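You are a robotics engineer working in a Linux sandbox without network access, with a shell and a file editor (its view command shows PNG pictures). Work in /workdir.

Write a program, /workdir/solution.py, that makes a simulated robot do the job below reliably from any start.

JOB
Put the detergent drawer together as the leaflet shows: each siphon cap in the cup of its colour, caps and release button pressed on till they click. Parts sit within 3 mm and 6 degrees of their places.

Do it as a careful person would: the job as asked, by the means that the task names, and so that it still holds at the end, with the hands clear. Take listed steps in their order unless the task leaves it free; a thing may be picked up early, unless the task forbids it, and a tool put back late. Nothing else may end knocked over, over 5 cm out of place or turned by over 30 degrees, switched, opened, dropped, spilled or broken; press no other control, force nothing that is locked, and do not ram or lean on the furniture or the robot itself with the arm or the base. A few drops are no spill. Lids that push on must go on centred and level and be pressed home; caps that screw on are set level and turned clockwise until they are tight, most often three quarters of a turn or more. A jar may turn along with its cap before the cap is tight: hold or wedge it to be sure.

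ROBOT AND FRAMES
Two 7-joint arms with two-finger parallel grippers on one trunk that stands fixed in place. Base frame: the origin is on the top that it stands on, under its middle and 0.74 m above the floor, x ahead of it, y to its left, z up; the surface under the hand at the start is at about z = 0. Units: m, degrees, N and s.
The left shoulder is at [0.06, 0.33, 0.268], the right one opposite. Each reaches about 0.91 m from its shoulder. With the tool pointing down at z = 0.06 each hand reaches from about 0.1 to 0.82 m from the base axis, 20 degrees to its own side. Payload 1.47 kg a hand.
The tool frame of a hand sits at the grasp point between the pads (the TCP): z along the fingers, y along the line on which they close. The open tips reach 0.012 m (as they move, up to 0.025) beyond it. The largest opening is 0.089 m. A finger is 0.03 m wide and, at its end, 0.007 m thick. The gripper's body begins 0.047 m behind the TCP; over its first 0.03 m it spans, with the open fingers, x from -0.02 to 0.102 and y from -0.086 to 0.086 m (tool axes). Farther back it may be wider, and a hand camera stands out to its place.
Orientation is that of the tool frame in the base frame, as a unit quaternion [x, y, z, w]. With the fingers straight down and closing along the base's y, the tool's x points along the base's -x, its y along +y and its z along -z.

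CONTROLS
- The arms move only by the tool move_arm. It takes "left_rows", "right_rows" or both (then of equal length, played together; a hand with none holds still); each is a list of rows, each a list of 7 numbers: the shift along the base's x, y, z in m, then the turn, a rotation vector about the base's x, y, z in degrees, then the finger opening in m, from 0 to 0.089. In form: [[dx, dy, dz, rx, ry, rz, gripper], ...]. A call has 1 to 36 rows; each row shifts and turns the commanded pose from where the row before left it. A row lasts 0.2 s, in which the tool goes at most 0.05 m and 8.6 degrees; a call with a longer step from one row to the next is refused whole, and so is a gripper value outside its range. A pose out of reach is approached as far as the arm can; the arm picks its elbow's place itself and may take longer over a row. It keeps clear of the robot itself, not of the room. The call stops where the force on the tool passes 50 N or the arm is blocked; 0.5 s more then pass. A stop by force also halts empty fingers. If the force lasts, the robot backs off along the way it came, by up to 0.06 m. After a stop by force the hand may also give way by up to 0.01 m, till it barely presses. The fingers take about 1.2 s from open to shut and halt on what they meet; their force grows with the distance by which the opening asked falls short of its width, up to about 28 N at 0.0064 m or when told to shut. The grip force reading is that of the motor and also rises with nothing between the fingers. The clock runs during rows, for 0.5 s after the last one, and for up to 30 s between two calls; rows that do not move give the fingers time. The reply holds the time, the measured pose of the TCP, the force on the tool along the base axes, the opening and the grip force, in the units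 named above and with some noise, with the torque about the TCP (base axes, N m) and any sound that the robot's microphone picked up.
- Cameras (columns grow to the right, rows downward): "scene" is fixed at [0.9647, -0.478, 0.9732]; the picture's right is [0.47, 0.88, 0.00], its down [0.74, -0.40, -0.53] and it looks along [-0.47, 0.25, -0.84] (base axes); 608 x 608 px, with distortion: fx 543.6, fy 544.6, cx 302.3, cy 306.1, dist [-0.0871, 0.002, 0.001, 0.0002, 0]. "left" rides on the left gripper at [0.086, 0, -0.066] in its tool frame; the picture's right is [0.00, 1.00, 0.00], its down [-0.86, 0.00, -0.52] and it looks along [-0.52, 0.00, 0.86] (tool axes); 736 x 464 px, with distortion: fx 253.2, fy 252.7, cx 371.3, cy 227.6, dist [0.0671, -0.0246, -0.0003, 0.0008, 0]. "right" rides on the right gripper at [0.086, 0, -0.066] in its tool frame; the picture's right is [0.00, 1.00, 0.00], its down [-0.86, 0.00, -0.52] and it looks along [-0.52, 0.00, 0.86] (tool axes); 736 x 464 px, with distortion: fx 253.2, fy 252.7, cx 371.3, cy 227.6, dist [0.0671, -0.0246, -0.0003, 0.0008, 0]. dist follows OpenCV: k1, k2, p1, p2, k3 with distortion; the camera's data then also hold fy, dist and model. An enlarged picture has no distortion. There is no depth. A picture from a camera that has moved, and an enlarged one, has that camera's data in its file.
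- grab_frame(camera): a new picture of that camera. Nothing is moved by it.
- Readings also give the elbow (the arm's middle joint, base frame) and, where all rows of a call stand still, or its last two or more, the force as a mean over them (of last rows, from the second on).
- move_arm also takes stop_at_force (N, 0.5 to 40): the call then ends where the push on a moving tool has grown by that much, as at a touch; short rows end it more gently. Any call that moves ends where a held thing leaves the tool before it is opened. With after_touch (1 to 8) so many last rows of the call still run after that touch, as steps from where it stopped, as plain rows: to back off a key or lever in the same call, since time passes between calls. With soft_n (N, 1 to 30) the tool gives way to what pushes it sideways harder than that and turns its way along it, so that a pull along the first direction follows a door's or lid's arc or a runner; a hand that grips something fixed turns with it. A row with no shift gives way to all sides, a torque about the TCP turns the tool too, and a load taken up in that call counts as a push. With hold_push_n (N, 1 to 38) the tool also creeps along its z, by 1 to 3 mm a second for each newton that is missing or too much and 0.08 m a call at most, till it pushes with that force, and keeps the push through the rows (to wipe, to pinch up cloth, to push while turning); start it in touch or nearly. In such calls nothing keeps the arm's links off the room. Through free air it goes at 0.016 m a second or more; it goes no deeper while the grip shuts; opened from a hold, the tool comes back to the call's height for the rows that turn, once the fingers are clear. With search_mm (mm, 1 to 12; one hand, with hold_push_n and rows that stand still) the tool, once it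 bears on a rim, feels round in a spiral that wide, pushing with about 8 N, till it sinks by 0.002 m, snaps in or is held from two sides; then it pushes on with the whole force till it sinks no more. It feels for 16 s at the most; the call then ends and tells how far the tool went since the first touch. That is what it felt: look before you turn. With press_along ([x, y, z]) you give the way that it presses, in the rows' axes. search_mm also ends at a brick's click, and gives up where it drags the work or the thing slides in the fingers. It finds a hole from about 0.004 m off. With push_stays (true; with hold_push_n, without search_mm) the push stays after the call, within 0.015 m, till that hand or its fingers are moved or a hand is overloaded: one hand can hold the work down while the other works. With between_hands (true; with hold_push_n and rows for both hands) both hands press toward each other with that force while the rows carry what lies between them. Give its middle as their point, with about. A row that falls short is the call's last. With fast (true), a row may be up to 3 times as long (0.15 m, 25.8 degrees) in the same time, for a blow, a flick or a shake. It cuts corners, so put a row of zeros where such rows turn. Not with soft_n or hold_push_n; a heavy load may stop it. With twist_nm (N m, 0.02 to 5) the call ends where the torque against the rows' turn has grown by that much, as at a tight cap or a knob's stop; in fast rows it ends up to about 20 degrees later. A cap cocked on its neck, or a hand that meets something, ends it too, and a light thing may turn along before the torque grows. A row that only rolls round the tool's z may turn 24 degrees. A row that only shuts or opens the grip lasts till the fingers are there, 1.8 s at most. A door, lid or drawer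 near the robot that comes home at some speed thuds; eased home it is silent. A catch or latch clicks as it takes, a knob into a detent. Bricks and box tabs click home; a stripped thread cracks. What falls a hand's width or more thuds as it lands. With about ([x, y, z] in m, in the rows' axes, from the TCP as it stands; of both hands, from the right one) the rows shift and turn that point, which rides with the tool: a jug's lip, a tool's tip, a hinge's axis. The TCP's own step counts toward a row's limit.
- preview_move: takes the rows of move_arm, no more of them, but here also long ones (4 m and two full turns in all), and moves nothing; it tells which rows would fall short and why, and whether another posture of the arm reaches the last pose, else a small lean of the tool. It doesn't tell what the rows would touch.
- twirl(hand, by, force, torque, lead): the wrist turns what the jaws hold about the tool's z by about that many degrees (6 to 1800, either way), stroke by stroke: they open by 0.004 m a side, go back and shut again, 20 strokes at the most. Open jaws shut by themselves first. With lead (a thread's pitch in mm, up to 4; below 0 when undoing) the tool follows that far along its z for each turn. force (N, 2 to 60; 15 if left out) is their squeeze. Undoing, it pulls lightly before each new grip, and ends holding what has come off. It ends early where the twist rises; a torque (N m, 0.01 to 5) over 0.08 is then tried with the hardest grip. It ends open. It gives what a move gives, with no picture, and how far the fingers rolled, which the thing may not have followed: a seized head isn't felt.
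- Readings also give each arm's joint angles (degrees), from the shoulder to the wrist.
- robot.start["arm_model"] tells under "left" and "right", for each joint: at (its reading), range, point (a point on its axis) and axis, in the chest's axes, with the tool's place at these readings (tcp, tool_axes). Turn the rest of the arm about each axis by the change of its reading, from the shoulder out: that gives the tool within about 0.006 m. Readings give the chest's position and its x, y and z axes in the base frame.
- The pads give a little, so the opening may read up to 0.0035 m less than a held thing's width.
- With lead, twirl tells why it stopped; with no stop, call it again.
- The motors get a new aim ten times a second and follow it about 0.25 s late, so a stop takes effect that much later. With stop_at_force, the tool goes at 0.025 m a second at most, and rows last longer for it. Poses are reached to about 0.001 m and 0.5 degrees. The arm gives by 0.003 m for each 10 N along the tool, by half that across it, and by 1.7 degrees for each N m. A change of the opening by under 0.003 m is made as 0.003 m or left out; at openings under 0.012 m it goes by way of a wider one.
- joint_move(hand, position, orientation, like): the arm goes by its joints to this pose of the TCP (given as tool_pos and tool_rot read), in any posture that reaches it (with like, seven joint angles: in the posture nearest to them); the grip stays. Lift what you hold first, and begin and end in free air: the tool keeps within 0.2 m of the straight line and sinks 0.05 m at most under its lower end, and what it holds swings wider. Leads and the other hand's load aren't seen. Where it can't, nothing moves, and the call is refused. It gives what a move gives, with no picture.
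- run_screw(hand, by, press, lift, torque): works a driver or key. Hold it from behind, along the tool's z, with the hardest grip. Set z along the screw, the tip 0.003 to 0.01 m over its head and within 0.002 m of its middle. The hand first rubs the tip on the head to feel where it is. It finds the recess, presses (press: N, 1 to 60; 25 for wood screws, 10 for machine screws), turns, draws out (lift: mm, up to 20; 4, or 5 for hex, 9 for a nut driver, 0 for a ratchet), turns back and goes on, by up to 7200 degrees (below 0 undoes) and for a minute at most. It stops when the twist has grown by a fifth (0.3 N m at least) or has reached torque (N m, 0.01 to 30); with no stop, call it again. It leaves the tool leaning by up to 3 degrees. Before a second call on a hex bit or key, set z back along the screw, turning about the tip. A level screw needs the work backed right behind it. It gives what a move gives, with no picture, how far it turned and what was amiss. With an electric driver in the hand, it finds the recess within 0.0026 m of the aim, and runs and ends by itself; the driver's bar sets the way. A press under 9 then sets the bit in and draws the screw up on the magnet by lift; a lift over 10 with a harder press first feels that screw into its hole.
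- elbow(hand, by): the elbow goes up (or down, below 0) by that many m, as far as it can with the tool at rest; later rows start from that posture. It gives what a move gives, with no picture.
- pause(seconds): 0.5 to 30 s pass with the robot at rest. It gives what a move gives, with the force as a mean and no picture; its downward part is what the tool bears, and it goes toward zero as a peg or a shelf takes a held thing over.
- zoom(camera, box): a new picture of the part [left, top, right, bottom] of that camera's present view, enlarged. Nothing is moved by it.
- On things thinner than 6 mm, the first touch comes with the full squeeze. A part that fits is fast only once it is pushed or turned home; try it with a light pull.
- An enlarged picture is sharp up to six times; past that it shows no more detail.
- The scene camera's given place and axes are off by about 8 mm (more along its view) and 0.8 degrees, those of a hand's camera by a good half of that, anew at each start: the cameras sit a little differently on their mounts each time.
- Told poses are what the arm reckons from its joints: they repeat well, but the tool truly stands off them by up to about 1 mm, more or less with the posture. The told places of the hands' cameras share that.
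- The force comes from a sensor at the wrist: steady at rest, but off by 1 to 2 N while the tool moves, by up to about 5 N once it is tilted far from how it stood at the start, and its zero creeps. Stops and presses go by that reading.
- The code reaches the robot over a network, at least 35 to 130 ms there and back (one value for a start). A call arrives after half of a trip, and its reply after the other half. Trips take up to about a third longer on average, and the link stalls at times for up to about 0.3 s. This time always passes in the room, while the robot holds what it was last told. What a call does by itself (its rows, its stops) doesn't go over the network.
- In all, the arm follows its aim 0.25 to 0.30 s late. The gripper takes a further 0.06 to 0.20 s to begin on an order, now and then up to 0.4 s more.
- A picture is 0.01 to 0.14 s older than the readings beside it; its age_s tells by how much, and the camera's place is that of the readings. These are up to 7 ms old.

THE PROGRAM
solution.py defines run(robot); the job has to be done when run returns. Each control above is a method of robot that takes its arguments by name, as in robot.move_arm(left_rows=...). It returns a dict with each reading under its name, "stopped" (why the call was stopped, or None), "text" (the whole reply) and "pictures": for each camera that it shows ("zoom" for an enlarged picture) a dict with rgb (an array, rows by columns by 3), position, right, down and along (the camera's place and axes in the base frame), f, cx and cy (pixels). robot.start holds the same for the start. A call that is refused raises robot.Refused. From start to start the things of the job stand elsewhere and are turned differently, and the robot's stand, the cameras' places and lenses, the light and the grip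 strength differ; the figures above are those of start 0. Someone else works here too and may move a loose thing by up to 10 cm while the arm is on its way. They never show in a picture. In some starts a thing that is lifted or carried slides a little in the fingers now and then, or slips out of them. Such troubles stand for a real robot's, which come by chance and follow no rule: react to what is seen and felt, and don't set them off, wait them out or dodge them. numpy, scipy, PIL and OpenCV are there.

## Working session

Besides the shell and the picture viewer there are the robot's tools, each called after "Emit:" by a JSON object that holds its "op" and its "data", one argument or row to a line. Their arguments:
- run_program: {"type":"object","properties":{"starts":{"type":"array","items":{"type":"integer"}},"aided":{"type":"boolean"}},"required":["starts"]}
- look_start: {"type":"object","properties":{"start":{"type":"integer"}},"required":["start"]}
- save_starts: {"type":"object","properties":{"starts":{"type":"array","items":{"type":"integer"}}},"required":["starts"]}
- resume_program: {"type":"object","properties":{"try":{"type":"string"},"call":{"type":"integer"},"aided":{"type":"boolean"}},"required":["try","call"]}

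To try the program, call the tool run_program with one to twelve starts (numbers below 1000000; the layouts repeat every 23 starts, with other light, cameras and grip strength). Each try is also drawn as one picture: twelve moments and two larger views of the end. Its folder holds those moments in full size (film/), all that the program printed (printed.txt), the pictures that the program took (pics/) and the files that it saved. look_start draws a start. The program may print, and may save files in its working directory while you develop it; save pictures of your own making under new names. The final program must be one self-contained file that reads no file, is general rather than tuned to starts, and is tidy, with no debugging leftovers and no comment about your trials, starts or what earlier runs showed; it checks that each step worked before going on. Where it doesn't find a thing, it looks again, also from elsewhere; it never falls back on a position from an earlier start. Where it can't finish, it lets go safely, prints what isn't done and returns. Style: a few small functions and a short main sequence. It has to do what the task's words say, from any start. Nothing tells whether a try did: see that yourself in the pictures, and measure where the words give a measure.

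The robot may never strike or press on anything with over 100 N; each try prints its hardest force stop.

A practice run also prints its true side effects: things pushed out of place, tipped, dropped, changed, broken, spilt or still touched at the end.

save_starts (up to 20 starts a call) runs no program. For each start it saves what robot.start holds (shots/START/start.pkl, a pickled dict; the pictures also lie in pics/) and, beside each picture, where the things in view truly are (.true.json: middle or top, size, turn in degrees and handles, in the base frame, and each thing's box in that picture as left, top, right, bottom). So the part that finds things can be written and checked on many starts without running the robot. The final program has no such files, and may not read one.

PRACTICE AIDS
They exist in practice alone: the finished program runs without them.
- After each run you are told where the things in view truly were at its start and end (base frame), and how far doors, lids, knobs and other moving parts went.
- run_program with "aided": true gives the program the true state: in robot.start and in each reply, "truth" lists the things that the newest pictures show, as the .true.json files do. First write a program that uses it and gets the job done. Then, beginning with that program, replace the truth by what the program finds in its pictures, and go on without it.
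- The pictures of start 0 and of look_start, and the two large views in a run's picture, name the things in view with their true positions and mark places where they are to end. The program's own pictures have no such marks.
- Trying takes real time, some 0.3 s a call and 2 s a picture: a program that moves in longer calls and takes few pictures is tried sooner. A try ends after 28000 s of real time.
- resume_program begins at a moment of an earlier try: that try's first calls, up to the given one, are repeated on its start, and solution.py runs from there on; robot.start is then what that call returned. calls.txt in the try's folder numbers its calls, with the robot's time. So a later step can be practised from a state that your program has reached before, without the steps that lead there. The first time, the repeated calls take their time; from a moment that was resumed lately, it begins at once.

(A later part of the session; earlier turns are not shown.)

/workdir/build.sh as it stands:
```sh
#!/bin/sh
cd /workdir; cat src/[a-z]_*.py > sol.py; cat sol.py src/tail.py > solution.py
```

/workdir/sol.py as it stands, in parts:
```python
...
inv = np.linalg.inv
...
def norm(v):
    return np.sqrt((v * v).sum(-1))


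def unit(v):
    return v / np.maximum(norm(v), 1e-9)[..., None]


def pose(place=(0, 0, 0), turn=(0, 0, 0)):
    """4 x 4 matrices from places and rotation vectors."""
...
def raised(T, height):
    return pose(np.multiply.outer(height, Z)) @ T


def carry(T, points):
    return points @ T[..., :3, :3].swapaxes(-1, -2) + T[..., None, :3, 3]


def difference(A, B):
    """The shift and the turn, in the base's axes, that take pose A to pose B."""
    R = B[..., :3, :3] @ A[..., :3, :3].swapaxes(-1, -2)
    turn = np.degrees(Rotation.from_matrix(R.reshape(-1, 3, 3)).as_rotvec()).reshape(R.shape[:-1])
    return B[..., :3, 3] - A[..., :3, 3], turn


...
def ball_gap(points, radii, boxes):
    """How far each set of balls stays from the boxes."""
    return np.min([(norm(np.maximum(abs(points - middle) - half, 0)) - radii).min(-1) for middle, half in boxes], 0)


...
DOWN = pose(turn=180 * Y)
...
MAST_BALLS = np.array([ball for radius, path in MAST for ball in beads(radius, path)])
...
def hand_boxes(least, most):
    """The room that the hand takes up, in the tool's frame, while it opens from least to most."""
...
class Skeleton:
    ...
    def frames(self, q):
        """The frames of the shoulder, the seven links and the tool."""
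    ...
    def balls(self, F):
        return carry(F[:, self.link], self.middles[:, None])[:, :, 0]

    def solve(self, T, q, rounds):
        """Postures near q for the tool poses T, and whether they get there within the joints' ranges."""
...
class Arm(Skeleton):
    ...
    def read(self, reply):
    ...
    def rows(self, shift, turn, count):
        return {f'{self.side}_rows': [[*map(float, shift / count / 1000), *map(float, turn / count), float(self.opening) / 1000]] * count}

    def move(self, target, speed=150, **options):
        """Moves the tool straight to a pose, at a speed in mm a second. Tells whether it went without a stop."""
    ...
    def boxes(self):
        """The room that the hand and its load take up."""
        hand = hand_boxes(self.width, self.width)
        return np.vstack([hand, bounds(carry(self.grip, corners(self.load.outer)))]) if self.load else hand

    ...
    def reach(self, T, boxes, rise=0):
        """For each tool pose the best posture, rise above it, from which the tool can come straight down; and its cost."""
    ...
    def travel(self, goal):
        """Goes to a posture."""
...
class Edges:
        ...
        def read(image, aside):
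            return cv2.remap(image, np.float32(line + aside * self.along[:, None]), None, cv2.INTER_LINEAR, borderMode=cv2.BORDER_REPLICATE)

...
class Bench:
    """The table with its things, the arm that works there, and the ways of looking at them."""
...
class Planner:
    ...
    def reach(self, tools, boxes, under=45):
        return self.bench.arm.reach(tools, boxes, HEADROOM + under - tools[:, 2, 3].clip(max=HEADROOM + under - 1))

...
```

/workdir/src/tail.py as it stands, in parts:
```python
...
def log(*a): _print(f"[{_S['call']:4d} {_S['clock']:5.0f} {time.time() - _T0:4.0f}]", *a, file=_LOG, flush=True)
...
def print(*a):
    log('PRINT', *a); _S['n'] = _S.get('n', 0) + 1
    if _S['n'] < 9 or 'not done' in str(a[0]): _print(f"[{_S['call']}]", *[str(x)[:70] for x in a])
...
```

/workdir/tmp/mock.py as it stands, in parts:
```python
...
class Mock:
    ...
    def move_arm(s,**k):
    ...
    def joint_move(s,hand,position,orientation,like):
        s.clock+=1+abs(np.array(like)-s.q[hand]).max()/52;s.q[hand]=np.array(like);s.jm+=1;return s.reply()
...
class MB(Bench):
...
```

```bash
cd /workdir && ls runs | tail -12; grep -n "would meet" runs/019_start2/log.txt | head -3 | cut -c1-420; echo; grep -n "REFUSED" runs/019_start5/log.txt | awk 'NR<=8 || NR%20==0' | cut -c1-330; echo; grep -h "REFUSED" runs/01[5-9]*/log.txt | sed -E 's/^\[[^]]*\] //; s/\[.*//' | sort | uniq -c | cut -c1-330
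```

```text
016_start14
016_start3
016_start9
017_start14
018_start0
018_start1
018_start14
018_start3
019_start2
019_start5
019_start7
019_start9
350:[ 145   192  592]  move_arm r n8 d[  0.    0.  109.3] r[0. 0. 0.] o0.0  -> p [ 170.9 -329.5   47.6] F [ 0.8  0.6 -0.3] w16.0 g21.9 right hand out of reach, approached as far as the arm can: row 2 (row 2: the arm would meet the robot's body; short by 0.012 m and 0.0 degrees)
356:[ 147   194  597]  move_arm r n7 d[ 0.   0.  93.9] r[0. 0. 0.] o0.0  -> p [ 170.6 -329.7   48.5] F [ 0.5  0.6 -0.7] w16.0 g22.4 right hand out of reach, approached as far as the arm can: row 1 (row 1: the arm would meet the robot's body; short by 0.013 m and 0.0 degrees)
359:[ 148   195  601]  move_arm r n7 d[ 0.  0. 93.] r[0. 0. 0.] o0.0  -> p [ 170.7 -329.7   48.5] F [ 0.5  0.5 -0.4] w16.0 g22.3 right hand out of reach, approached as far as the arm can: row 1 (row 1: the arm would meet the robot's body; short by 0.013 m and 0.0 degrees)

654:[ 322   433 1285] joint_move REFUSED it found no way there; nothing moved [ 91.   9.  -2. 128. -40.  73. -39.]
656:[ 324   437 1288] joint_move REFUSED it found no way there; nothing moved [ 91.   9.  -2. 128. -40.  73. -39.]
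658:[ 326   438 1291] joint_move REFUSED it found no way there; nothing moved [ 91.   9.  -2. 128. -40.  73. -39.]
659:[ 327   438 1291] joint_move REFUSED it found no way there; nothing moved [ 80.   8.   5. 130. -35.  69. -45.]
661:[ 329   439 1293] joint_move REFUSED it found no way there; nothing moved [ 91.   9.  -2. 128. -40.  73. -39.]
662:[ 330   439 1293] joint_move REFUSED it found no way there; nothing moved [ 81.   8.   5. 129. -37.  70. -43.]
663:[ 331   439 1294] joint_move REFUSED it found no way there; nothing moved [ 76.   8.   9. 129. -35.  69. -45.]
664:[ 332   439 1294] joint_move REFUSED it found no way there; nothing moved [ 73.   8.  11. 130. -34.  68. -46.]
679:[ 347   442 1303] joint_move REFUSED it found no way there; nothing moved [ 74.   8.  11. 130. -35.  69. -46.]
704:[ 372   447 1318] joint_move REFUSED it found no way there; nothing moved [ 74.   8.  11. 130. -35.  69. -46.]
729:[ 397   452 1333] joint_move REFUSED it found no way there; nothing moved [ 74.   8.  11. 130. -35.  69. -46.]
754:[ 422   458 1347] joint_move REFUSED it found no way there; nothing moved [ 74.   8.  11. 130. -35.  69. -46.]
784:[ 448   466 1369] joint_move REFUSED it found no way there; nothing moved [ 72.   8.  13. 130. -35.  69. -46.]
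809:[ 473   471 1386] joint_move REFUSED it found no way there; nothing moved [ 72.   8.  13. 130. -35.  69. -46.]
834:[ 498   476 1400] joint_move REFUSED it found no way there; nothing moved [ 72.   8.  13. 130. -35.  69. -46.]
859:[ 523   481 1414] joint_move REFUSED it found no way there; nothing moved [ 72.   8.  13. 130. -35.  69. -46.]
884:[ 548   486 1428] joint_move REFUSED it found no way there; nothing moved [ 72.   8.  13. 130. -35.  69. -46.]
914:[ 574   494 1451] joint_move REFUSED it found no way there; nothing moved [ 72.   8.  13. 130. -35.  69. -46.]
939:[ 599   500 1467] joint_move REFUSED it found no way there; nothing moved [ 72.   8.  13. 130. -35.  69. -46.]
964:[ 624   505 1482] joint_move REFUSED it found no way there; nothing moved [ 72.   8.  13. 130. -35.  69. -46.]
989:[ 649   510 1497] joint_move REFUSED it found no way there; nothing moved [ 72.   8.  13. 130. -35.  69. -46.]
1014:[ 674   516 1512] joint_move REFUSED it found no way there; nothing moved [ 72.   8.  13. 130. -35.  69. -46.]

    112 joint_move REFUSED it found no way there; nothing moved
    315 joint_move REFUSED it found no way there; nothing moved 
```

```bash
cd /workdir && cat tmp/lg; cat tmp/r1.py; cat tmp/show.py; cat tmp/mock.py; cat tmp/p1.py; cat tmp/all.sh
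```

```text
#!/bin/sh
# usage: lg RUN [from [to]]
f=/workdir/runs/$1/log.txt; [ -f $f ] || f=$(ls -d /workdir/runs/$1*|head -1)/log.txt
grep -v " zoom \|rivals" $f | awk -v a=${2:-0} -v b=${3:-99999} '{n=substr($0,2,4)+0; if(n>=a&&n<=b)print}' | sed 's/  */ /g; s/\[ /[/g; s/ \]/]/g; s/ r\[-*0\. -*0\. -*0\.\]//; s/stop_at_force/saf/; s/move_arm/mv/; s/the force on the tool changed/force/;s/; the commanded pose is now the measured one//' | cut -c1-${W:-200}
from mock import *
def restore(b,st):
    if st['side']!=b.arm.side: b.arm,b.idle=b.idle,b.arm
    vars(b).update(st['bench']);vars(b.arm).update(st['arm']);vars(b.idle).update(st['idle']);P={t.name:t for t in b.things}
    for n,(v,r) in st['things'].items(): vars(P[n]).update(v);P[n].riders=[P[x] for x in r]
    return P
if __name__=='__main__':
  for s,q,qpick in((0,[-2,-42,38,148,-146,-57,30],None),(14,[42,-15,-31,134,71,-4,-95],None),(3,[69,-28,-35,124,81,-2,6],None)):
    st=pickle.load(open(sorted(glob.glob(f'runs/016_start{s}/state_*.pkl'))[0],'rb'))['bench']
    R=Mock(s);b=MB(R);P=restore(b,st);arm=b.arm;part=P['divider']
    l=[x for x in open(f'runs/016_start{s}/log.txt') if 'joint_move '+b.idle.side[0] in x][-1];b.idle.q=np.array(l.split('q[')[1].split(']')[0].split(),float)
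    l=[x for x in open(f'runs/016_start{s}/log.txt') if 'joint_move '+b.arm.side[0] in x]
    print(*[x[:110] for x in l[-5:]],sep='\n')
    arm.q=np.array(q,float);arm.T=arm.frames(arm.q)[0,8];arm.width=32;arm.load=part;arm.grip=inv(pose(67*Z)@DOWN@pose(turn=90*Z))
    pl=Planner(b,part);goal=pl.best_seating()[0];print(s,'goal',goal.round())
    qs=np.linspace(arm.q,goal,7);arm.clearance(qs,arm.boxes());print(arm.gaps[:4].astype(int));print(arm.frames(qs)[:,8,:3,3].round().T)
# show.py RUN pic[,pic...] : fits of these pictures, drawn over them
from common import *
def load(run):
    d=sorted(glob.glob(f'runs/{run}*'))[0];return d,pickle.load(open(d+'/fits.pkl','rb'))
def get_view(d,F,n):
    v=F['views'][n];files=sorted(glob.glob(d+'/pics/*_zoom.png'));rgb=cv2.imread(files[n-1])[...,::-1]
    T=v['told'];view=View(dict(position=T[:3,3]/1000,right=T[:3,0],down=T[:3,1],along=T[:3,2],f=v['f'],cx=v['mid'][0],cy=v['mid'][1],rgb=rgb),inv(T)@v['T'],v['cast'])
    view.clear=np.unpackbits(v['clear'])[:rgb.shape[0]*rgb.shape[1]].reshape(rgb.shape[:2])>0;view.raw=rgb;view.truth=v['truth'];return view
def context(f,P):
    for n,T in f['others'].items(): P[n].T=T
    t=P[f['name']];t.T=f['own'];t.riders=[P[r] for r in f['riders']];return t,[P[n] for n in f['others']]
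if __name__=='__main__':
    d,F=load(sys.argv[1]);P=allparts();ims=[]
    for n in map(int,sys.argv[2].split(',')):
        if n not in F['views']: ims.append(cv2.imread(sorted(glob.glob(d+'/pics/*_zoom.png'))[n-1])[...,::-1]);continue
        v=get_view(d,F,n);im=np.ascontiguousarray(v.raw.copy());best={}
        if len(sys.argv)>3: im[~v.clear]=im[~v.clear]//2+np.array([40,0,40],'u1')
        for f in F['fits']:
            if f['pic']==n and f['name'] in P and (f['name'] not in best or f['out'][2]>best[f['name']]['out'][2]): best[f['name']]=f
        for k,(name,f) in enumerate(best.items()):
            t,o=context(f,P);overlay(v,t,f['out'][0],im,[(255,0,255),(255,255,0),(0,255,255)][k%3],o);cv2.putText(im,f"{n} {name} {f['out'][1]:.2f}",(5,20+20*k),0,.6,(255,255,0),2)
        ims.append(im)
    ims=[cv2.resize(np.ascontiguousarray(i),(736,464)) for i in ims]+[np.zeros((464,736,3),'u1')]*(len(ims)%2 if len(ims)>1 else 0)
    cv2.imwrite('tmp/v.png',(np.vstack([np.hstack(ims[k:k+2]) for k in range(0,len(ims),2)]))[...,::-1])
from common import *
sol.time=type('t',(),{'sleep':staticmethod(lambda s:None)})
class Mock:
    class Refused(Exception): pass
    def __init__(s,i):
        s.start=pickle.load(open(f'shots/{i}/start.pkl','rb'));s.sk={h:Skeleton(h) for h in('left','right')}
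        s.q={h:np.array(s.start[h+'_joint angles']) for h in s.sk};s.w={h:89 for h in s.sk};s.clock=0;s.hold=0;s.jm=0
    def reply(s):
        r={'stopped':None,'text':''}
        for h in s.sk:
            T=s.sk[h].frames(s.q[h])[0,8]
            r[h+'_tool_pos']=T[:3,3]/1000;r[h+'_tool_rot']=Rotation.from_matrix(T[:3,:3]).as_quat();r[h+'_joint angles']=s.q[h];r[h+'_gripper_width']=s.w[h]/1000
        return r
    def move_arm(s,**k):
        for h in s.sk:
            if h+'_rows' not in k: continue
            T=s.sk[h].frames(s.q[h])[0,8]
            assert 1<=len(k[h+'_rows'])<=36
            for r in k[h+'_rows']:
                r=np.array(r);assert norm(r[:3])<=.05 and (norm(r[3:6])<=8.6 or norm(r[:5])==0 and abs(r[5])<24),r
                T=moved(T,1000*r[:3],r[3:6],T[:3,3]);q,ok=s.sk[h].solve(T[None],s.q[h][None],6);s.q[h]=q[0]
                if not ok[0]: print('   !! row short',h,T[:3,3],q[0])
                s.w[h]=max(r[6]*1000,s.hold)
            n=len(k[h+'_rows'])
        s.clock+=.2*n+.6
        return s.reply()
    def joint_move(s,hand,position,orientation,like):
        s.clock+=1+abs(np.array(like)-s.q[hand]).max()/52;s.q[hand]=np.array(like);s.jm+=1;return s.reply()
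def lean(T): return round(float(np.degrees(np.arccos(np.clip(-T[2,2],-1,1)))))
class MB(Bench):
    def view(s,*a,**k): s.robot.clock+=.3;return None
    def look(s,t): pass
    def track(s,*a): return True
TABLES=pickle.load(open('tmp/tables.pkl','rb'))
def setup(i,rng=None):
    R=Mock(i);b=MB(R);P={t.name:t for t in b.things};tr=truth(i,P)
    for n,t in P.items():
        if n in tr: t.seen_at(tr[n])
    b.leaflet=tr['leaflet'];b.table=TABLES.get(i%23) or (pose(b.leaflet[:3,3],np.round(difference(np.eye(4),b.leaflet)[1]/45)*45),as_boxes([(-720,720,-530,310,0,0)]));b.fence()
    divider, flap = b.parts[:2]
    b.block.seen_at(flap.T @ pose([0, 22 * np.sign(carry(inv(flap.T), divider.centre())[0, 1]), -8]))
    for a in (b.arm,b.idle): a.move(raised(a.T,450-a.T[2,3]))
    spots=np.array([[*t.centre(),1] for t in b.parts if t.colour!='white'])
    if spots[:,1].sum()<0: b.arm,b.idle=b.idle,b.arm
    b.park(spots)
    return R,b,P
def why(arm,T,boxes,rise):
    print('tool',T[:3,3],'x',T[:3,0],'z',T[:3,2],'r',norm(T[:2,3]-arm.base[:2]).round())
    q,ok=arm.postures(raised(T,rise)[None],arm.q)
    for k in range(len(q)):
        qq=q[k:k+1];out=f' {int(ok[k])} {qq[0].round()}'
        for sh in(1,.5,0):
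            qq,o=arm.solve(raised(T,rise*sh)[None],qq,4);arm.clearance(qq,boxes);out+=f' | {int(o[0])} sl{np.minimum(qq-JOINT_LOW,JOINT_HIGH-qq).min():.0f} {arm.gaps[:,0].clip(max=99).astype(int)}'
        print(out)
from mock import *
for i in eval(sys.argv[1]):
    try: R,b,P=setup(i)
    except Setback as e: print("== FAIL setup",i,e);continue
    arm=b.arm;print('== layout',i,arm.side,'drawer',b.drawer.T[:2,3],'idle',b.idle.T[:3,3],b.idle.q)
    for part in b.parts:
        t0=time.process_time();c0=R.clock;j0=R.jm;log=[]
        try:
            pl=Planner(b,part)
            for k in range(5):
                number,tool=approach(b,pl);w=pl.grasps.width[number]
                arm.open_to(w+PLAY);arm.move(tool);R.hold=w;arm.open_to(0);arm.load,arm.grip=part,inv(pl.grasps.tool[number]);arm.rise()
                log.append(f'pick w{w:.0f} lean{lean(tool)} c{pl.grasps.cost[number]:.1f} on{pl.onward[number]:.1f}')
                seating=pl.best_seating() if pl.direct[number]<pl.onward[number]+.5 else None
                if seating:
                    insert(b,part,*seating);log.append(f'seat h{seating[1]} lean{lean(arm.T)}');R.hold=0;part.T=part.twin(part.home(),part.T)
                    try: tool,_=pl.best_press();log.append(f'press {carry(inv(part.T),tool[:3,3])[0].round()}')
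                    except Setback: log.append('FAIL press')
                    break
                set_down(b,pl,number);R.hold=0;part.T=raised(part.T,2);log.append(f'down lean{lean(arm.T)} {part.centre()[:2].round()}')
        except Setback as e:
            log.append('FAIL '+str(e));arm.load=None;R.hold=0;part.T=part.home()
        print(f'  {part.name:10s} cpu{time.process_time()-t0:5.1f} t{R.clock-c0:4.0f} jm{R.jm-j0}',' | '.join(log))
cd /workdir
timeout 570 python3 tmp/p1.py "[0,1,2,3,4,5,6,7,8,9,10]" > tmp/o1.txt 2>&1 &
timeout 570 python3 tmp/p1.py "[11,12,36,14,15,16,17,18,19,20,21,22]" > tmp/o2.txt 2>&1; wait; cat tmp/o1.txt tmp/o2.txt | sed 's/ drawer.*idle.*//' | cut -c1-200 | grep -E "==|FAIL|down.*down.*down|!!|Error|line|(cup|cover|front|flap|divider).*down"
```

```bash
cd /workdir && W=230 tmp/lg 019_start2 136 147; W=230 tmp/lg 019_start5 316 334 | cut -c1-200; ls runs/019_start2 runs/019_start5 | grep state; head -30 runs/019_start2/calls.txt | cut -c1-200 | tail -5
```

```text
[136 180 561] mv r n1 d[0. 0. 0.] o89.0 -> p [377. -181.2 115.5] F [0.3 0.4 -0.3] w88.4 g0.0 
[136 180 561] -> True 0.5 [0. 0.1 0.3]
[136 180 561] LOOK_AT_SEAT green cup
[137 180 562] fit drawer q0.85 e1283 c[331. -171.4 22.2] yaw-53.5 z[-0.0, 0.0, 1.0] d[0.1 -0. -0.1] ERR[-2. -0.4 -0.8] yaw-54.0 tilt0
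[137 180 562] fit drawer q0.85 e1279 c[331. -171.3 22.2] yaw-53.5 z[-0.0, 0.0, 1.0] d[0.1 -0. -0.1] ERR[-2. -0.3 -0.8] yaw-54.0 tilt0
[138 180 564] fit green cup q0.88 e290 c[371.1 -175.9 19.3] yaw-53.5 z[0.0, 0.0, 1.0] d[0.1 0. 0.1] r[0. 0.1 0.] ERR[-1.9 0.1 -0.7] yaw-54.0 tilt0
[138 180 564] fit green cup q0.88 e290 c[371.1 -175.9 19.4] yaw-53.5 z[0.0, 0.0, 1.0] d[0.1 0. -0.3] r[0.1 0.3 -0.] ERR[-1.9 0.1 -0.6] yaw-54.0 tilt0
[138 180 564] fit green cup q0.81 e239 c[371.3 -175.4 19.8] yaw-53.9 z[0.02, 0.01, 1.0] d[0.3 0.5 0.1] r[-0.4 1.3 -0.4] ERR[-1.7 0.6 -0.2] yaw-54.0 tilt0
[138 180 564] -> True 0.2 [0. 0.1 0.1]
[138 180 564] FIT_PART blue cap
[138 180 564] PICK_UP
[138 180 564] APPROACH
[139 185 574] joint_move r dq1.2 q[-35 -47 31 166 17 88 -15] -> p [171.2 -329.9 134.9] F [1. 0.5 -0.2] w88.4 g0.1 
[139 185 574] LOOK blue cap
[139 185 574] IDENTIFY ['blue cap'] [179.8 -331.8 7.9]
[140 185 576] rec blue cap q0.97 e162 c[179.9 -330.8 8.3] yaw-6.6 z[-0.99, 0.15, 0.0] ERR[-2.1 0.2 0.3] yaw-9.0 tilt90
[141 188 581] mv r n9 d[-0.8 1.2 -80.2] r[-0.2 -0.3 0.6] o24.0 -> p [170.2 -328.4 55.4] F [0.5 0.7 -0.2] w23.9 g0.1 
[142 188 583] fit blue cap q0.90 e117 c[179.8 -330.8 8.1] yaw-5.2 z[-0.99, 0.15, 0.0] d[-0. -0.1 -0.2] r[-0. -0.1 -0.1] ERR[-2.2 0.2 0.1] yaw-9.0 tilt90
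[143 190 587] mv r n6 d[0.4 -0.6 -23.4] r[0.2 -0.2 -0.3] o24.0 saf=5 -> p [170.8 -329.3 31.4] F [0.8 0.7 -0.4] w23.9 g0.0 
[144 191 589] mv r n1 d[0. 0. 0.] o0.0 -> p [170.9 -329.3 31.6] F [0.9 0.3 -0.3] w16.0 g22.3 
[145 192 592] mv r n8 d[0. 0. 109.3] o0.0 -> p [170.9 -329.5 47.6] F [0.8 0.6 -0.3] w16.0 g21.9 right hand out of reach, approached as far as the arm can: row 2 (row 2: the arm would meet the robot's body; short by 0.012 m and 0.0
[146 192 593] fit blue cap q0.84 e79 c[179.4 -331.4 23.2] yaw-29.2 z[-0.99, 0.13, 0.0] d[-1.2 0.3 -0.2] r[0.1 0.3 0.9] ERR[-2.6 -0.4 -0.8] yaw38.0 tilt90
[146 192 593] fit blue cap q0.88 e88 c[179.6 -331.4 23.3] yaw82.5 z[-0.99, 0.13, 0.0] d[-0.9 0.3 -0.] r[-1.7 0.4 0.8] ERR[-2.4 -0.4 -0.7] yaw38.0 tilt90
[146 192 593] fit blue cap q0.84 e80 c[179.3 -331.7 23.2] yaw-83.6 z[-0.99, 0.11, 0.0] d[-1.2 -0. -0.2] r[1.1 0.2 2.] ERR[-2.7 -0.7 -0.8] yaw38.0 tilt90
[146 192 593] SET_DOWN
[147 194 597] mv r n7 d[0. 0. 93.9] o0.0 -> p [170.6 -329.7 48.5] F [0.5 0.6 -0.7] w16.0 g22.4 right hand out of reach, approached as far as the arm can: row 1 (row 1: the arm would meet the robot's body; short by 0.013 m and 0.0 
[147 194 597] PRINT blue cap: no way there
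[147 194 597] RECOVER
[316 426 1256] fit blue cap q0.94 e75 c[224.1 24.8 19.9] yaw20.1 z[-0.87, 0.5, 0.0] d[-0.3 0.3 0.3] r[0. 0.2 0.1] ERR[-1.9 -1.2 -0.1] yaw-121.0 tilt90
[317 427 1259] mv r n1 d[0.8 0.1 -9.] r[0.1 -0.2 0.1] o0.0 -> p [215.4 31.8 30.] F [0. -0.2 -0.3] w15.7 g27.8 
[318 428 1266] mv r n7 d[0. 0. -6.] o0.0 saf=2 -> p [216. 32.5 26.5] F [0. -0.3 0.2] w15.7 g27.9 stopped in row 6 (right hand): force by as much as was asked; the commanded pose now lies on the row's 
[319 430 1268] mv r n1 d[0. 0. 0.] o23.7 -> p [215.9 32.5 26.4] F [-0.1 -0.1 0.] w23.7 g0.1 
[320 432 1273] mv r n7 d[0. 0. 88.8] o23.7 -> p [215.4 32.2 115.2] F [-0.2 -0.1 -0.2] w23.7 g0.0 
[321 433 1277] mv r n1 d[0. 0. 0.] o89.0 -> p [215.4 32.1 114.8] F [-0.3 0. 0.] w89.0 g0.0 
[321 433 1277] PICK_UP
[321 433 1277] APPROACH
[322 433 1285] joint_move REFUSED it found no way there; nothing moved [91. 9. -2. 128. -40. 73. -39.]
[323 437 1288] joint_move r dq1.9 q[67 2 10 135 -19 57 -62] -> p [193.6 21.2 107.2] F [-0.2 -0.1 -0.3] w89.0 g0.0 
[324 437 1288] joint_move REFUSED it found no way there; nothing moved [91. 9. -2. 128. -40. 73. -39.]
[325 438 1290] joint_move r dq8.7 q[70 6 13 131 -31 65 -50] -> p [200.2 22.8 115.2] F [-0.2 -0.2 -0.2] w89.0 g0.0 
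[326 438 1291] joint_move REFUSED it found no way there; nothing moved [91. 9. -2. 128. -40. 73. -39.]
[327 438 1291] joint_move REFUSED it found no way there; nothing moved [80. 8. 5. 130. -35. 69. -45.]
[328 439 1293] joint_move r dq4.1 q[71 7 13 130 -34 68 -47] -> p [203.6 26.2 117.9] F [0. 0. -0.2] w89.0 g0.0 
[329 439 1293] joint_move REFUSED it found no way there; nothing moved [91. 9. -2. 128. -40. 73. -39.]
[330 439 1293] joint_move REFUSED it found no way there; nothing moved [81. 8. 5. 129. -37. 70. -43.]
[331 439 1294] joint_move REFUSED it found no way there; nothing moved [76. 8. 9. 129. -35. 69. -45.]
[332 439 1294] joint_move REFUSED it found no way there; nothing moved [73. 8. 11. 130. -34. 68. -46.]
[333 440 1296] mv r n1 d[1.5 2.1 1.1] r[-0.2 -1.2 0.2] o89.0 -> p [204.6 27. 119.] F [-0.1 0. -0.1] w89.0 g0.0 
[334 440 1296] joint_move REFUSED it found no way there; nothing moved [91. 9. -2. 128. -40. 73. -39.]
state_115.pkl
state_138.pkl
state_42.pkl
state_65.pkl
state_92.pkl
state_114.pkl
state_142.pkl
state_43.pkl
state_68.pkl
state_91.pkl
26 41.4 s zoom
27 44.3 s joint_move
28 44.6 s zoom
29 49.5 s joint_move
30 51.7 s joint_move
```

```bash
cd /workdir && cat > tmp/g1.py <<'E'
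from r1 import *
import re
np.set_printoptions(precision=0,suppress=True,linewidth=200)
def pairs(arm,q,boxes):
    F=arm.frames(q);b=arm.balls(F)[0];r=arm.radii;L=arm.link
    d=norm(b[:,None]-b)-r[:,None]-r
    out={}
    for i in range(7):
        for j in range(i+3,7): out[f'{i}-{j}']=d[L==i][:,L==j].min()
    for i in range(4): out[f'h-{i}']=ball_gap(carry(inv(F[:,8]),b[L==i]),r[L==i],boxes)[0]
    m=norm(b[:,None]-MAST_BALLS[:,:3])-r[:,None]-MAST_BALLS[:,3]
    for i in range(2,7): out[f'm-{i}']=m[L==i].min()
    out['h-m']=ball_gap(carry(inv(F[:,8]),MAST_BALLS[:,:3]),MAST_BALLS[:,3],boxes)[0]
    return out
R=Mock(2);b=MB(R);arm=b.idle
q=np.array([[-35,-47,31,166,17,88,-15.]]);T=arm.frames(q)[0,8]
for z in (0,-30,-60,-80,-88,-104):
    qq,ok=arm.solve(raised(T,z)[None],q,8);print(z,qq[0],{k:int(v) for k,v in pairs(arm,qq,hand_boxes(16,16)).items() if v<70})
for q in ([91,9,-2,128,-40,73,-39],[74,8,11,130,-35,69,-46],[72,8,13,130,-35,69,-46],[71,7,13,130,-34,68,-47],[70,6,13,131,-31,65,-50],[67,2,10,135,-19,57,-62]):
    print(q,{k:int(v) for k,v in pairs(arm,np.array([q],float),hand_boxes(89,89)).items() if v<70})
mins={}
for f in glob.glob('runs/01[6-9]*/log.txt'):
    for l in open(f):
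        m=re.search(r'joint_move (\w) dq\S+ q\[([^]]*)\]',l)
        if m:
            a=b.arm if m[1]=='l' else b.idle
            for k,v in pairs(a,np.array([m[2].split()],float),hand_boxes(16,16)).items(): mins.setdefault(k,[]).append(v)
for k,v in mins.items(): print(k,np.sort(np.unique(np.round(v)))[:10],np.percentile(v,[5,25]))
E
python3 tmp/g1.py
```

```text
0 [-35. -47.  31. 166.  17.  88. -15.] {'2-5': 68, 'h-0': 39, 'h-1': 50, 'h-2': 39}
-30 [-35. -43.  34. 169.  19.  81. -14.] {'2-5': 56, 'h-0': 40, 'h-1': 58, 'h-2': 53}
-60 [-36. -36.  37. 171.  21.  72. -14.] {'2-5': 45, '2-6': 68, 'h-0': 39, 'h-1': 56, 'h-2': 66}
-80 [-37. -31.  40. 172.  22.  66. -13.] {'2-5': 39, '2-6': 60, 'h-0': 38, 'h-1': 57}
-88 [-38. -29.  41. 173.  22.  63. -13.] {'2-5': 37, '2-6': 58, 'h-0': 38, 'h-1': 58}
-104 [-40. -23.  43. 173.  22.  57. -12.] {'2-5': 33, '2-6': 53, 'h-0': 35, 'h-1': 63}
[91, 9, -2, 128, -40, 73, -39] {'h-m': 61}
[74, 8, 11, 130, -35, 69, -46] {'h-m': 51}
[72, 8, 13, 130, -35, 69, -46] {'h-m': 51}
[71, 7, 13, 130, -34, 68, -47] {'h-m': 58}
[70, 6, 13, 131, -31, 65, -50] {'h-m': 58}
[67, 2, 10, 135, -19, 57, -62] {'h-m': 66}
0-3 [138. 143. 146. 148. 150. 153. 154. 158. 159. 162.] [168. 193.]
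0-4 [220. 223. 225. 227. 230. 231. 232. 234. 235. 236.] [252. 279.]
0-5 [158. 159. 171. 177. 187. 190. 192. 193. 194. 195.] [224. 279.]
0-6 [131. 135. 139. 141. 145. 148. 149. 166. 168. 171.] [198. 253.]
1-4 [103. 105. 106. 109. 110. 113. 116. 117. 118. 122.] [138. 177.]
1-5 [59. 64. 76. 77. 84. 92. 94. 95. 96. 99.] [117. 170.]
1-6 [52. 64. 67. 74. 83. 91. 93. 94. 96. 97.] [119. 171.]
2-5 [65. 69. 72. 74. 75. 76. 79. 81. 82. 84.] [ 88. 124.]
2-6 [ 54.  78.  84.  93.  97.  99. 100. 103. 105. 107.] [123. 174.]
3-6 [152. 155. 156. 160. 162. 170. 175. 177. 183. 184.] [201. 233.]
h-0 [39. 47. 52. 58. 62. 82. 83. 86. 90. 91.] [122. 187.]
h-1 [12. 15. 21. 27. 40. 42. 43. 45. 46. 48.] [ 89. 152.]
h-2 [17. 21. 23. 27. 31. 32. 39. 49. 53. 54.] [ 69. 155.]
h-3 [150. 151. 153. 162. 168. 171. 172. 175. 176. 178.] [190. 273.]
m-2 [119. 125. 128. 129. 130. 131. 137. 139. 145. 154.] [139. 202.]
m-3 [57. 62. 69. 70. 74. 83. 84. 87. 89. 91.] [ 91. 240.]
m-4 [60. 62. 65. 67. 69. 71. 74. 76. 80. 84.] [ 87. 214.]
m-5 [ 43.  57.  61.  72.  75.  77.  92.  96.  98. 113.] [178. 269.]
m-6 [ 70.  87.  96. 100. 105. 106. 111. 112. 113. 115.] [157. 312.]
h-m [43. 58. 59. 64. 67. 69. 70. 73. 76. 78.] [106. 285.]
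```

```bash
cd /workdir && cat > tmp/resume.py <<'E'
def _resume(robot):
    b = Bench(robot); arm = b.arm; out = []
    b.idle.travel(b.idle.reach((pose([250, -520, 380]) @ DOWN)[None], b.idle.boxes())[0][0])
    def probe(tag, start, step):
        q, c = arm.reach(start[None], arm.boxes())
        if np.isinf(c[0]): return
        try:
            arm.move(raised(arm.T, max(0, 150 - arm.T[2, 3])))
            q, c = arm.reach(start[None], arm.boxes(), max(0, 150 - start[2, 3]))
            arm.travel(q[0]); arm.move(start)
        except Setback as e: log('skip', e); return
        r = robot.move_arm(**arm.rows(step, 0 * Z, 18)); arm.read(r)
        out.append((tag, 'rows', arm.q.copy(), arm.T.copy(), r['text'][-300:]))
        for k in (8, 16, 30):
            T = pose(unit(step) * k) @ arm.T
            qq, ok = arm.solve(T[None], arm.q[None], 8)
            try:
                r = robot.joint_move(hand='left', position=(T[:3, 3] / 1000).tolist(), orientation=Rotation.from_matrix(T[:3, :3]).as_quat().tolist(), like=qq[0].tolist()); arm.read(r)
                out.append((tag, 'joint', arm.q.copy(), arm.T.copy(), ''))
            except robot.Refused as e:
                out.append((tag, 'refused', qq[0], T, str(e))); break
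        arm.move(start)
        pickle.dump(out, open('probe.pkl', 'wb'))
    for z in (35, 135):
        for yaw in (0, 90, 180, 270):
            probe(('base', z, yaw), pose([330, 330, z], yaw * Z) @ DOWN, np.array([-260., 0, 0]))
    for z in (35, 135, 260):
        for yaw in (0, 90, 180, 270):
            probe(('mast', z, yaw), pose([330, 40, z], yaw * Z) @ DOWN, np.array([-300., -30, 0]))
E
./build.sh
```

```text
(no output)
```

Emit:
{"op": "run_program", "data": {
  "starts": [2],
  "aided": true
}}

```text
start 2: the program ran to its end; ended at 88 s after 57 calls; force stops 21, the hardest at 569 N; side effects: none; picture: runs/020_start2/film.png
truly, at the start (base frame, m): detergent drawer middle [0.333, -0.172, 0.023], turned -54.0 degrees; drawer divider middle [0.435, -0.386, 0.036], turned -50.0 degrees; liquid flap middle [0.401, -0.414, 0.035], turned 40.0 degrees; softener cup middle [0.351, -0.506, 0.016], turned -62.0 degrees; bleach cup middle [0.287, -0.317, 0.016], turned -87.0 degrees; cup cover middle [0.104, -0.187, 0.009], turned 72.0 degrees; drawer front middle [0.185, 0.098, 0.029], turned -90.0 degrees; blue siphon cap middle [0.182, -0.331, 0.008], turned -9.0 degrees; green siphon cap middle [0.491, -0.308, 0.008], turned -89.0 degrees; release button middle [0.184, -0.061, 0.009], turned 72.0 degrees; leaflet middle [0.534, -0.026, 0.133], turned -53.0 degrees; slotted block middle [0.418, -0.4, 0.01], turned -50.0 degrees
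truly, at the end (base frame, m): detergent drawer middle [0.333, -0.172, 0.023], turned -54.0 degrees; drawer divider middle [0.435, -0.386, 0.036], turned -50.0 degrees; liquid flap middle [0.401, -0.414, 0.035], turned 40.0 degrees; softener cup middle [0.351, -0.506, 0.016], turned -62.0 degrees; bleach cup middle [0.287, -0.317, 0.016], turned -87.0 degrees; cup cover middle [0.104, -0.187, 0.009], turned 72.0 degrees; drawer front middle [0.185, 0.098, 0.029], turned -90.0 degrees; blue siphon cap middle [0.182, -0.331, 0.008], turned -9.0 degrees; green siphon cap middle [0.491, -0.308, 0.008], turned -89.0 degrees; release button middle [0.184, -0.061, 0.009], turned 72.0 degrees; slotted block middle [0.418, -0.4, 0.01], turned -50.0 degrees
clock 88.1 calls 57 pics 0 cpu 2 wall 214
```

```bash
cd /workdir && rm tmp/resume.py; W=260 tmp/lg 020_start2 | head -30
```

```text
[1 2 4] joint_move r dq1.8 q[-63 -40 11 126 7 94 126] -> p [249.9 -519.8 380.7] F [0.4 0.2 -0.3] w88.7 g0.1 
[2 3 7] mv l n1 d[0. 0. 0.] o89.0 -> p [459.3 -53.4 223.6] F [0. 0. 0.] w88.7 g0.2 
[3 5 12] joint_move l dq0.4 q[37 -44 -38 160 -29 60 -156] -> p [329.7 330.5 149.5] F [0.1 -0.1 -0.1] w88.7 g0.0 
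[4 7 16] mv l n4 d[0.3 -0.5 -114.5] r[0.2 0. -0.2] o89.0 -> p [330.6 329.6 35.6] F [0. 0.2 -0.3] w88.7 g0.1 
[5 10 24] mv l n18 d[-260. 0. 0.] o89.0 -> p [242.4 329.8 35.4] F [0.3 -0.1 0.2] w88.7 g0.2 left hand out of reach, approached as far as the arm can: row 7 (row 7: the arm would meet the robot's body; short by 0.013 m and 0.0 degrees)
[6 10 24] joint_move REFUSED it found no way there; nothing moved [37. -68. -71. 180. -72. 67. -140.]
[7 11 27] mv l n3 d[87.6 0.2 -0.4] r[-0.2 -0. 0.3] o89.0 -> p [329.8 329.8 34.8] F [0. -0.1 -0.2] w88.7 g0.0 
[8 12 30] mv l n4 d[0. 0. 115.2] o89.0 -> p [329.6 329.9 150.5] F [-0.2 0.1 -0.3] w88.7 g0.1 
[9 14 36] joint_move l dq0.9 q[1 -35 -1 162 -1 54 -89] -> p [329.7 330.3 149.7] F [0.4 -0.1 -0.4] w88.7 g0.0 
[10 16 40] mv l n4 d[0.3 -0.3 -114.7] r[0. -0.3 -0.2] o89.0 -> p [330.8 329.6 35.3] F [0.2 -0.3 0.2] w88.7 g0.1 
[11 20 49] mv l n18 d[-260. 0. 0.] o89.0 -> p [236.4 329.4 35.8] F [0. 0. -0.5] w88.7 g0.1 left hand out of reach, approached as far as the arm can: row 7 (row 7: joint 4 at its end (1 is at the shoulder); short by 0.007 m and 0.0 degrees)
[12 22 53] joint_move l dq23.4 q[58 -79 -90 175 -95 76 -24] -> p [289.1 323.9 18.] F [-0.2 -0.3 1.] w88.7 g0.1 stops so far: 1, the hardest at 50 N / stopped (left hand): the force on the tool passed its limit at 50 N (the readings are from after the stop)
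[13 22 55] joint_move l dq5.0 q[52 -74 -88 178 -94 71 -26] -> p [273. 324. 18.1] F [0.6 0. 0.1] w88.7 g0.1 stops so far: 1, the hardest at 50 N
[14 24 58] joint_move l dq22.2 q[57 -68 -87 177 -91 66 -22] -> p [275.3 318.2 14.6] F [-0.3 -0.7 3.5] w90.0 g1.9 stops so far: 2, the hardest at 56 N / stopped (left hand): the force on the tool passed its limit at 56 N (the readings are from after the stop)
[15 26 63] mv l n2 d[54.7 11.8 20.4] r[-0.6 5.4 -12.3] o89.0 -> p [318. 321.8 33.8] F [0.2 0.2 -0.2] w88.7 g0.1 the left forearm leant on something, up to 29 N / stops so far: 3, the hardest at 56 N / stopped in row 2 (left hand): the arm was blocked (forearm 
[16 27 67] mv l n4 d[0. 0. 116.2] o89.0 -> p [317.8 321.9 150.2] F [-0.2 -0.2 -0.6] w88.7 g0.0 stops so far: 3, the hardest at 56 N
[17 29 72] joint_move l dq0.4 q[0 -35 0 162 0 54 0] -> p [330.2 330.2 149.2] F [-0.2 -0.1 0.] w88.7 g0.1 stops so far: 3, the hardest at 56 N
[18 31 77] mv l n4 d[-0.2 -0.2 -114.2] r[-0. -0.2 -0.2] o89.0 -> p [330.2 330. 36.] F [0.2 0. -0.1] w88.7 g0.0 stops so far: 3, the hardest at 56 N
[19 35 87] mv l n18 d[-260. 0. 0.] o89.0 -> p [235.7 329.9 36.3] F [0.1 0. -0.2] w88.7 g0.1 left hand out of reach, approached as far as the arm can: row 7 (row 7: joint 4 at its end (1 is at the shoulder); short by 0.007 m and 0.0 degrees) / stops so far: 3, 
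[20 38 94] joint_move l dq58.6 q[9 -73 -36 183 -94 39 70] -> p [368.3 426.4 215.2] F [-206.4 -212.2 -68.9] w84.8 g0.0 stops so far: 4, the hardest at 569 N / stopped (left hand): the force on the tool passed its limit at 569 N (the readings are from after the 
[21 40 99] joint_move l dq13.1 q[12 -80 -41 183 -90 47 64] -> p [361.4 432.2 213.6] F [-96.8 -194.6 -135.8] w84.1 g0.1 stops so far: 5, the hardest at 569 N / stopped (left hand): the arm was blocked (hand on something outside)
[22 41 100] joint_move l dq35.3 q[13 -81 -42 183 -90 48 63] -> p [360.8 432.8 215.1] F [-96.5 -195.7 -136.2] w83.5 g0.2 stops so far: 6, the hardest at 569 N / stopped (left hand): the arm was blocked (hand on something outside)
[23 43 105] mv l n9 d[-30.8 -102.8 -180.1] r[-15.4 50.2 -23.] o89.0 -> p [359.5 433.9 219.] F [-106.1 -201.2 -144.3] w83.5 g0.1 left hand out of reach, approached as far as the arm can: row 1 (row 1: joint 4 at its end (1 is at the shoulder); short by 0.023 m 
[24 43 106] mv l n1 d[0. 0. 0.] o89.0 -> p [359.2 434.3 220.2] F [-103.8 -199.9 -141.7] w83.5 g0.1 stops so far: 8, the hardest at 569 N / stopped in row 1 (left hand): the arm was blocked (hand on something outside)
[25 45 110] joint_move l dq67.8 q[15 -88 -44 183 -90 53 60] -> p [358.2 435.3 224.] F [-114.8 -205.1 -148.4] w83.5 g0.1 stops so far: 9, the hardest at 569 N / stopped (left hand): the arm was blocked (hand on something outside)
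[25 45 110] skip stopped (left hand): the arm was blocked (hand on something outside)
[26 47 114] mv l n1 d[0. 0. 0.] o89.0 -> p [357.9 435.5 226.1] F [-120.4 -208.4 -150.6] w83.5 g0.2 stops so far: 10, the hardest at 569 N / stopped in row 1 (left hand): the arm was blocked (hand on something outside)
[27 48 115] joint_move l dq118.7 q[16 -89 -45 183 -90 54 59] -> p [357.8 435.6 226.2] F [-121.7 -208.4 -151.3] w83.5 g0.0 stops so far: 11, the hardest at 569 N / stopped (left hand): the arm was blocked (hand on something outside)
[27 48 115] skip stopped (left hand): the arm was blocked (hand on something outside)
[28 48 117] mv l n1 d[0. 0. 0.] o89.0 -> p [357.8 435.6 226.2] F [-123.5 -209.1 -152.2] w83.5 g0.1 stops so far: 12, the hardest at 569 N / stopped in row 1 (left hand): the arm was blocked (hand on something outside)
```

View /workdir/runs/020_start2/film.png

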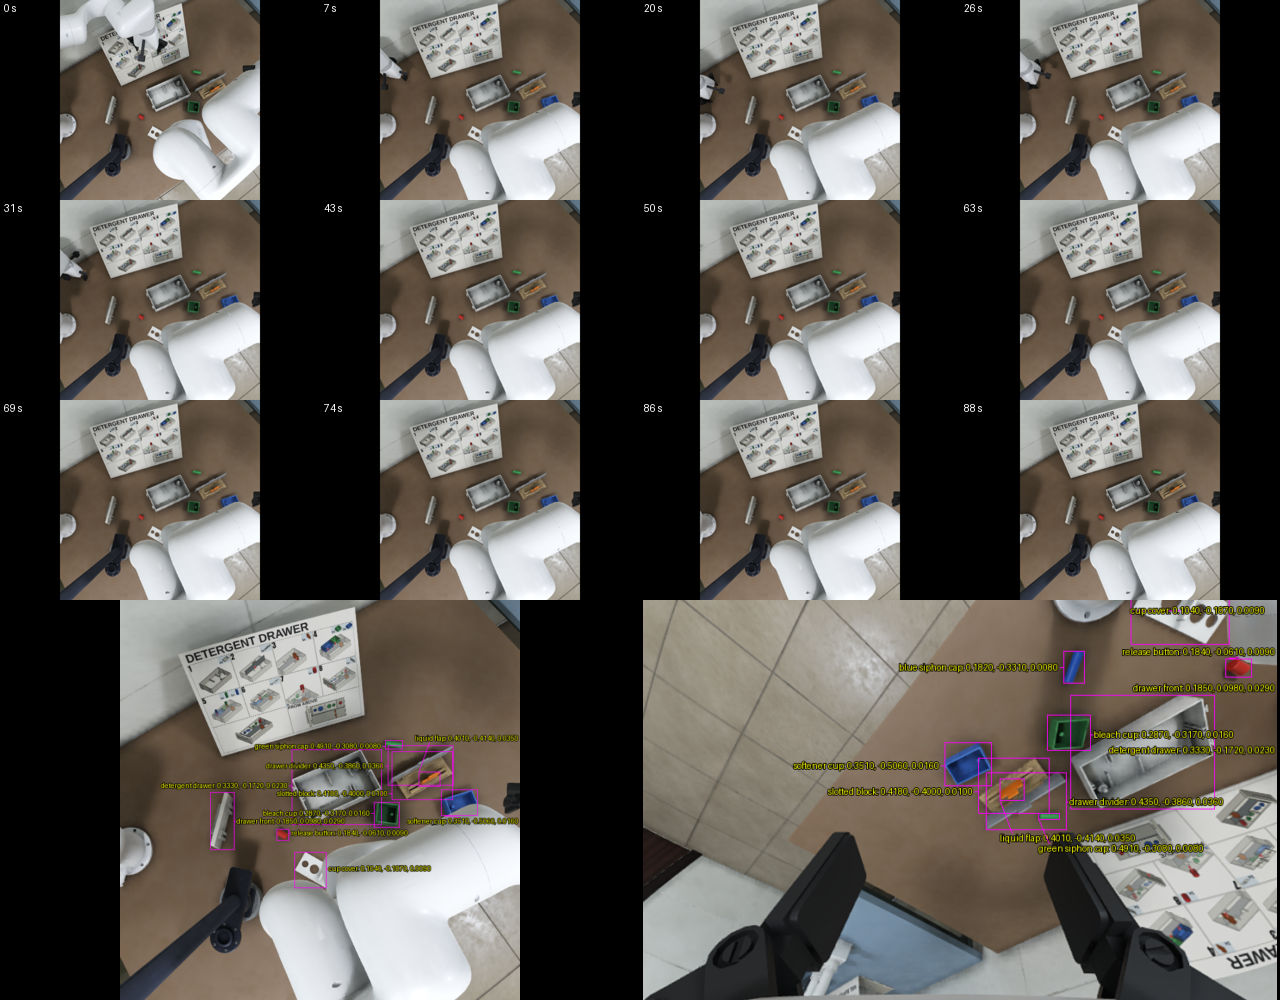

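```bash
cd /workdir && cat > tmp/resume.py <<'E'
def _resume(robot):
    b = Bench(robot); arm = b.arm; out = []
    def probe(tag, start, step):
        mid = raised(start, 300 - start[2, 3])
        rows = []
        for A, B in ((arm.T, mid), (mid, start)):
            s, t = difference(A, B); rows += arm.rows(s, t, 1)['left_rows']
        rows += arm.rows(step, 0 * Z, 30)['left_rows']
        r = robot.preview_move(left_rows=rows)
        out.append((tag, start, step, r['text']))
    for z in (35, 135, 260):
        for yaw in (0, 90, 180, 270):
            for lean in (0, 25):
                probe(('mast', z, yaw, lean), pose([330, 0, z], -lean * Y) @ pose(turn=yaw * Z) @ DOWN, np.array([-300., 0, 0]))
    for z in (35, 135):
        for yaw in (0, 90, 180, 270):
            for lean in (0, -15):
                probe(('base', z, yaw, lean), pose([400, 330, z], -lean * Y) @ pose(turn=yaw * Z) @ DOWN, np.array([-300., 0, 0]))
    pickle.dump(out, open('probe.pkl', 'wb'))
E
grep -ho "joint_move . dq[0-9.]*" runs/01[6-9]*/log.txt | sed 's/.*dq//' | sort -n | awk '{a[NR]=$1} END{print NR, a[int(NR*.5)], a[int(NR*.9)], a[int(NR*.97)], a[NR-5],a[NR-4],a[NR-3],a[NR-2],a[NR-1], a[NR]}'
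```

```text
541 1.0 3.6 7.3 27.3 41.8 41.9 54.1 54.2 185.5
```

Emit:
{"op": "run_program", "data": {
  "starts": [2],
  "aided": true
}}

```text
start 2: the program ran to its end; ended at 2 s after 40 calls; force stops 0; side effects: none; picture: runs/021_start2/film.png
truly, at the start (base frame, m): detergent drawer middle [0.333, -0.172, 0.023], turned -54.0 degrees; drawer divider middle [0.435, -0.386, 0.036], turned -50.0 degrees; liquid flap middle [0.401, -0.414, 0.035], turned 40.0 degrees; softener cup middle [0.351, -0.506, 0.016], turned -62.0 degrees; bleach cup middle [0.287, -0.317, 0.016], turned -87.0 degrees; cup cover middle [0.104, -0.187, 0.009], turned 72.0 degrees; drawer front middle [0.185, 0.098, 0.029], turned -90.0 degrees; blue siphon cap middle [0.182, -0.331, 0.008], turned -9.0 degrees; green siphon cap middle [0.491, -0.308, 0.008], turned -89.0 degrees; release button middle [0.184, -0.061, 0.009], turned 72.0 degrees; leaflet middle [0.534, -0.026, 0.133], turned -53.0 degrees; slotted block middle [0.418, -0.4, 0.01], turned -50.0 degrees
truly, at the end (base frame, m): detergent drawer middle [0.333, -0.172, 0.023], turned -54.0 degrees; drawer divider middle [0.435, -0.386, 0.036], turned -50.0 degrees; liquid flap middle [0.401, -0.414, 0.035], turned 40.0 degrees; softener cup middle [0.351, -0.506, 0.016], turned -62.0 degrees; bleach cup middle [0.287, -0.317, 0.016], turned -87.0 degrees; cup cover middle [0.104, -0.187, 0.009], turned 72.0 degrees; drawer front middle [0.185, 0.098, 0.029], turned -90.0 degrees; blue siphon cap middle [0.182, -0.331, 0.008], turned -9.0 degrees; green siphon cap middle [0.491, -0.308, 0.008], turned -89.0 degrees; release button middle [0.184, -0.061, 0.009], turned 72.0 degrees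; leaflet middle [0.534, -0.026, 0.133], turned -53.0 degrees; slotted block middle [0.418, -0.4, 0.01], turned -50.0 degrees
clock 0 calls 40 pics 0 cpu 1 wall 81
```

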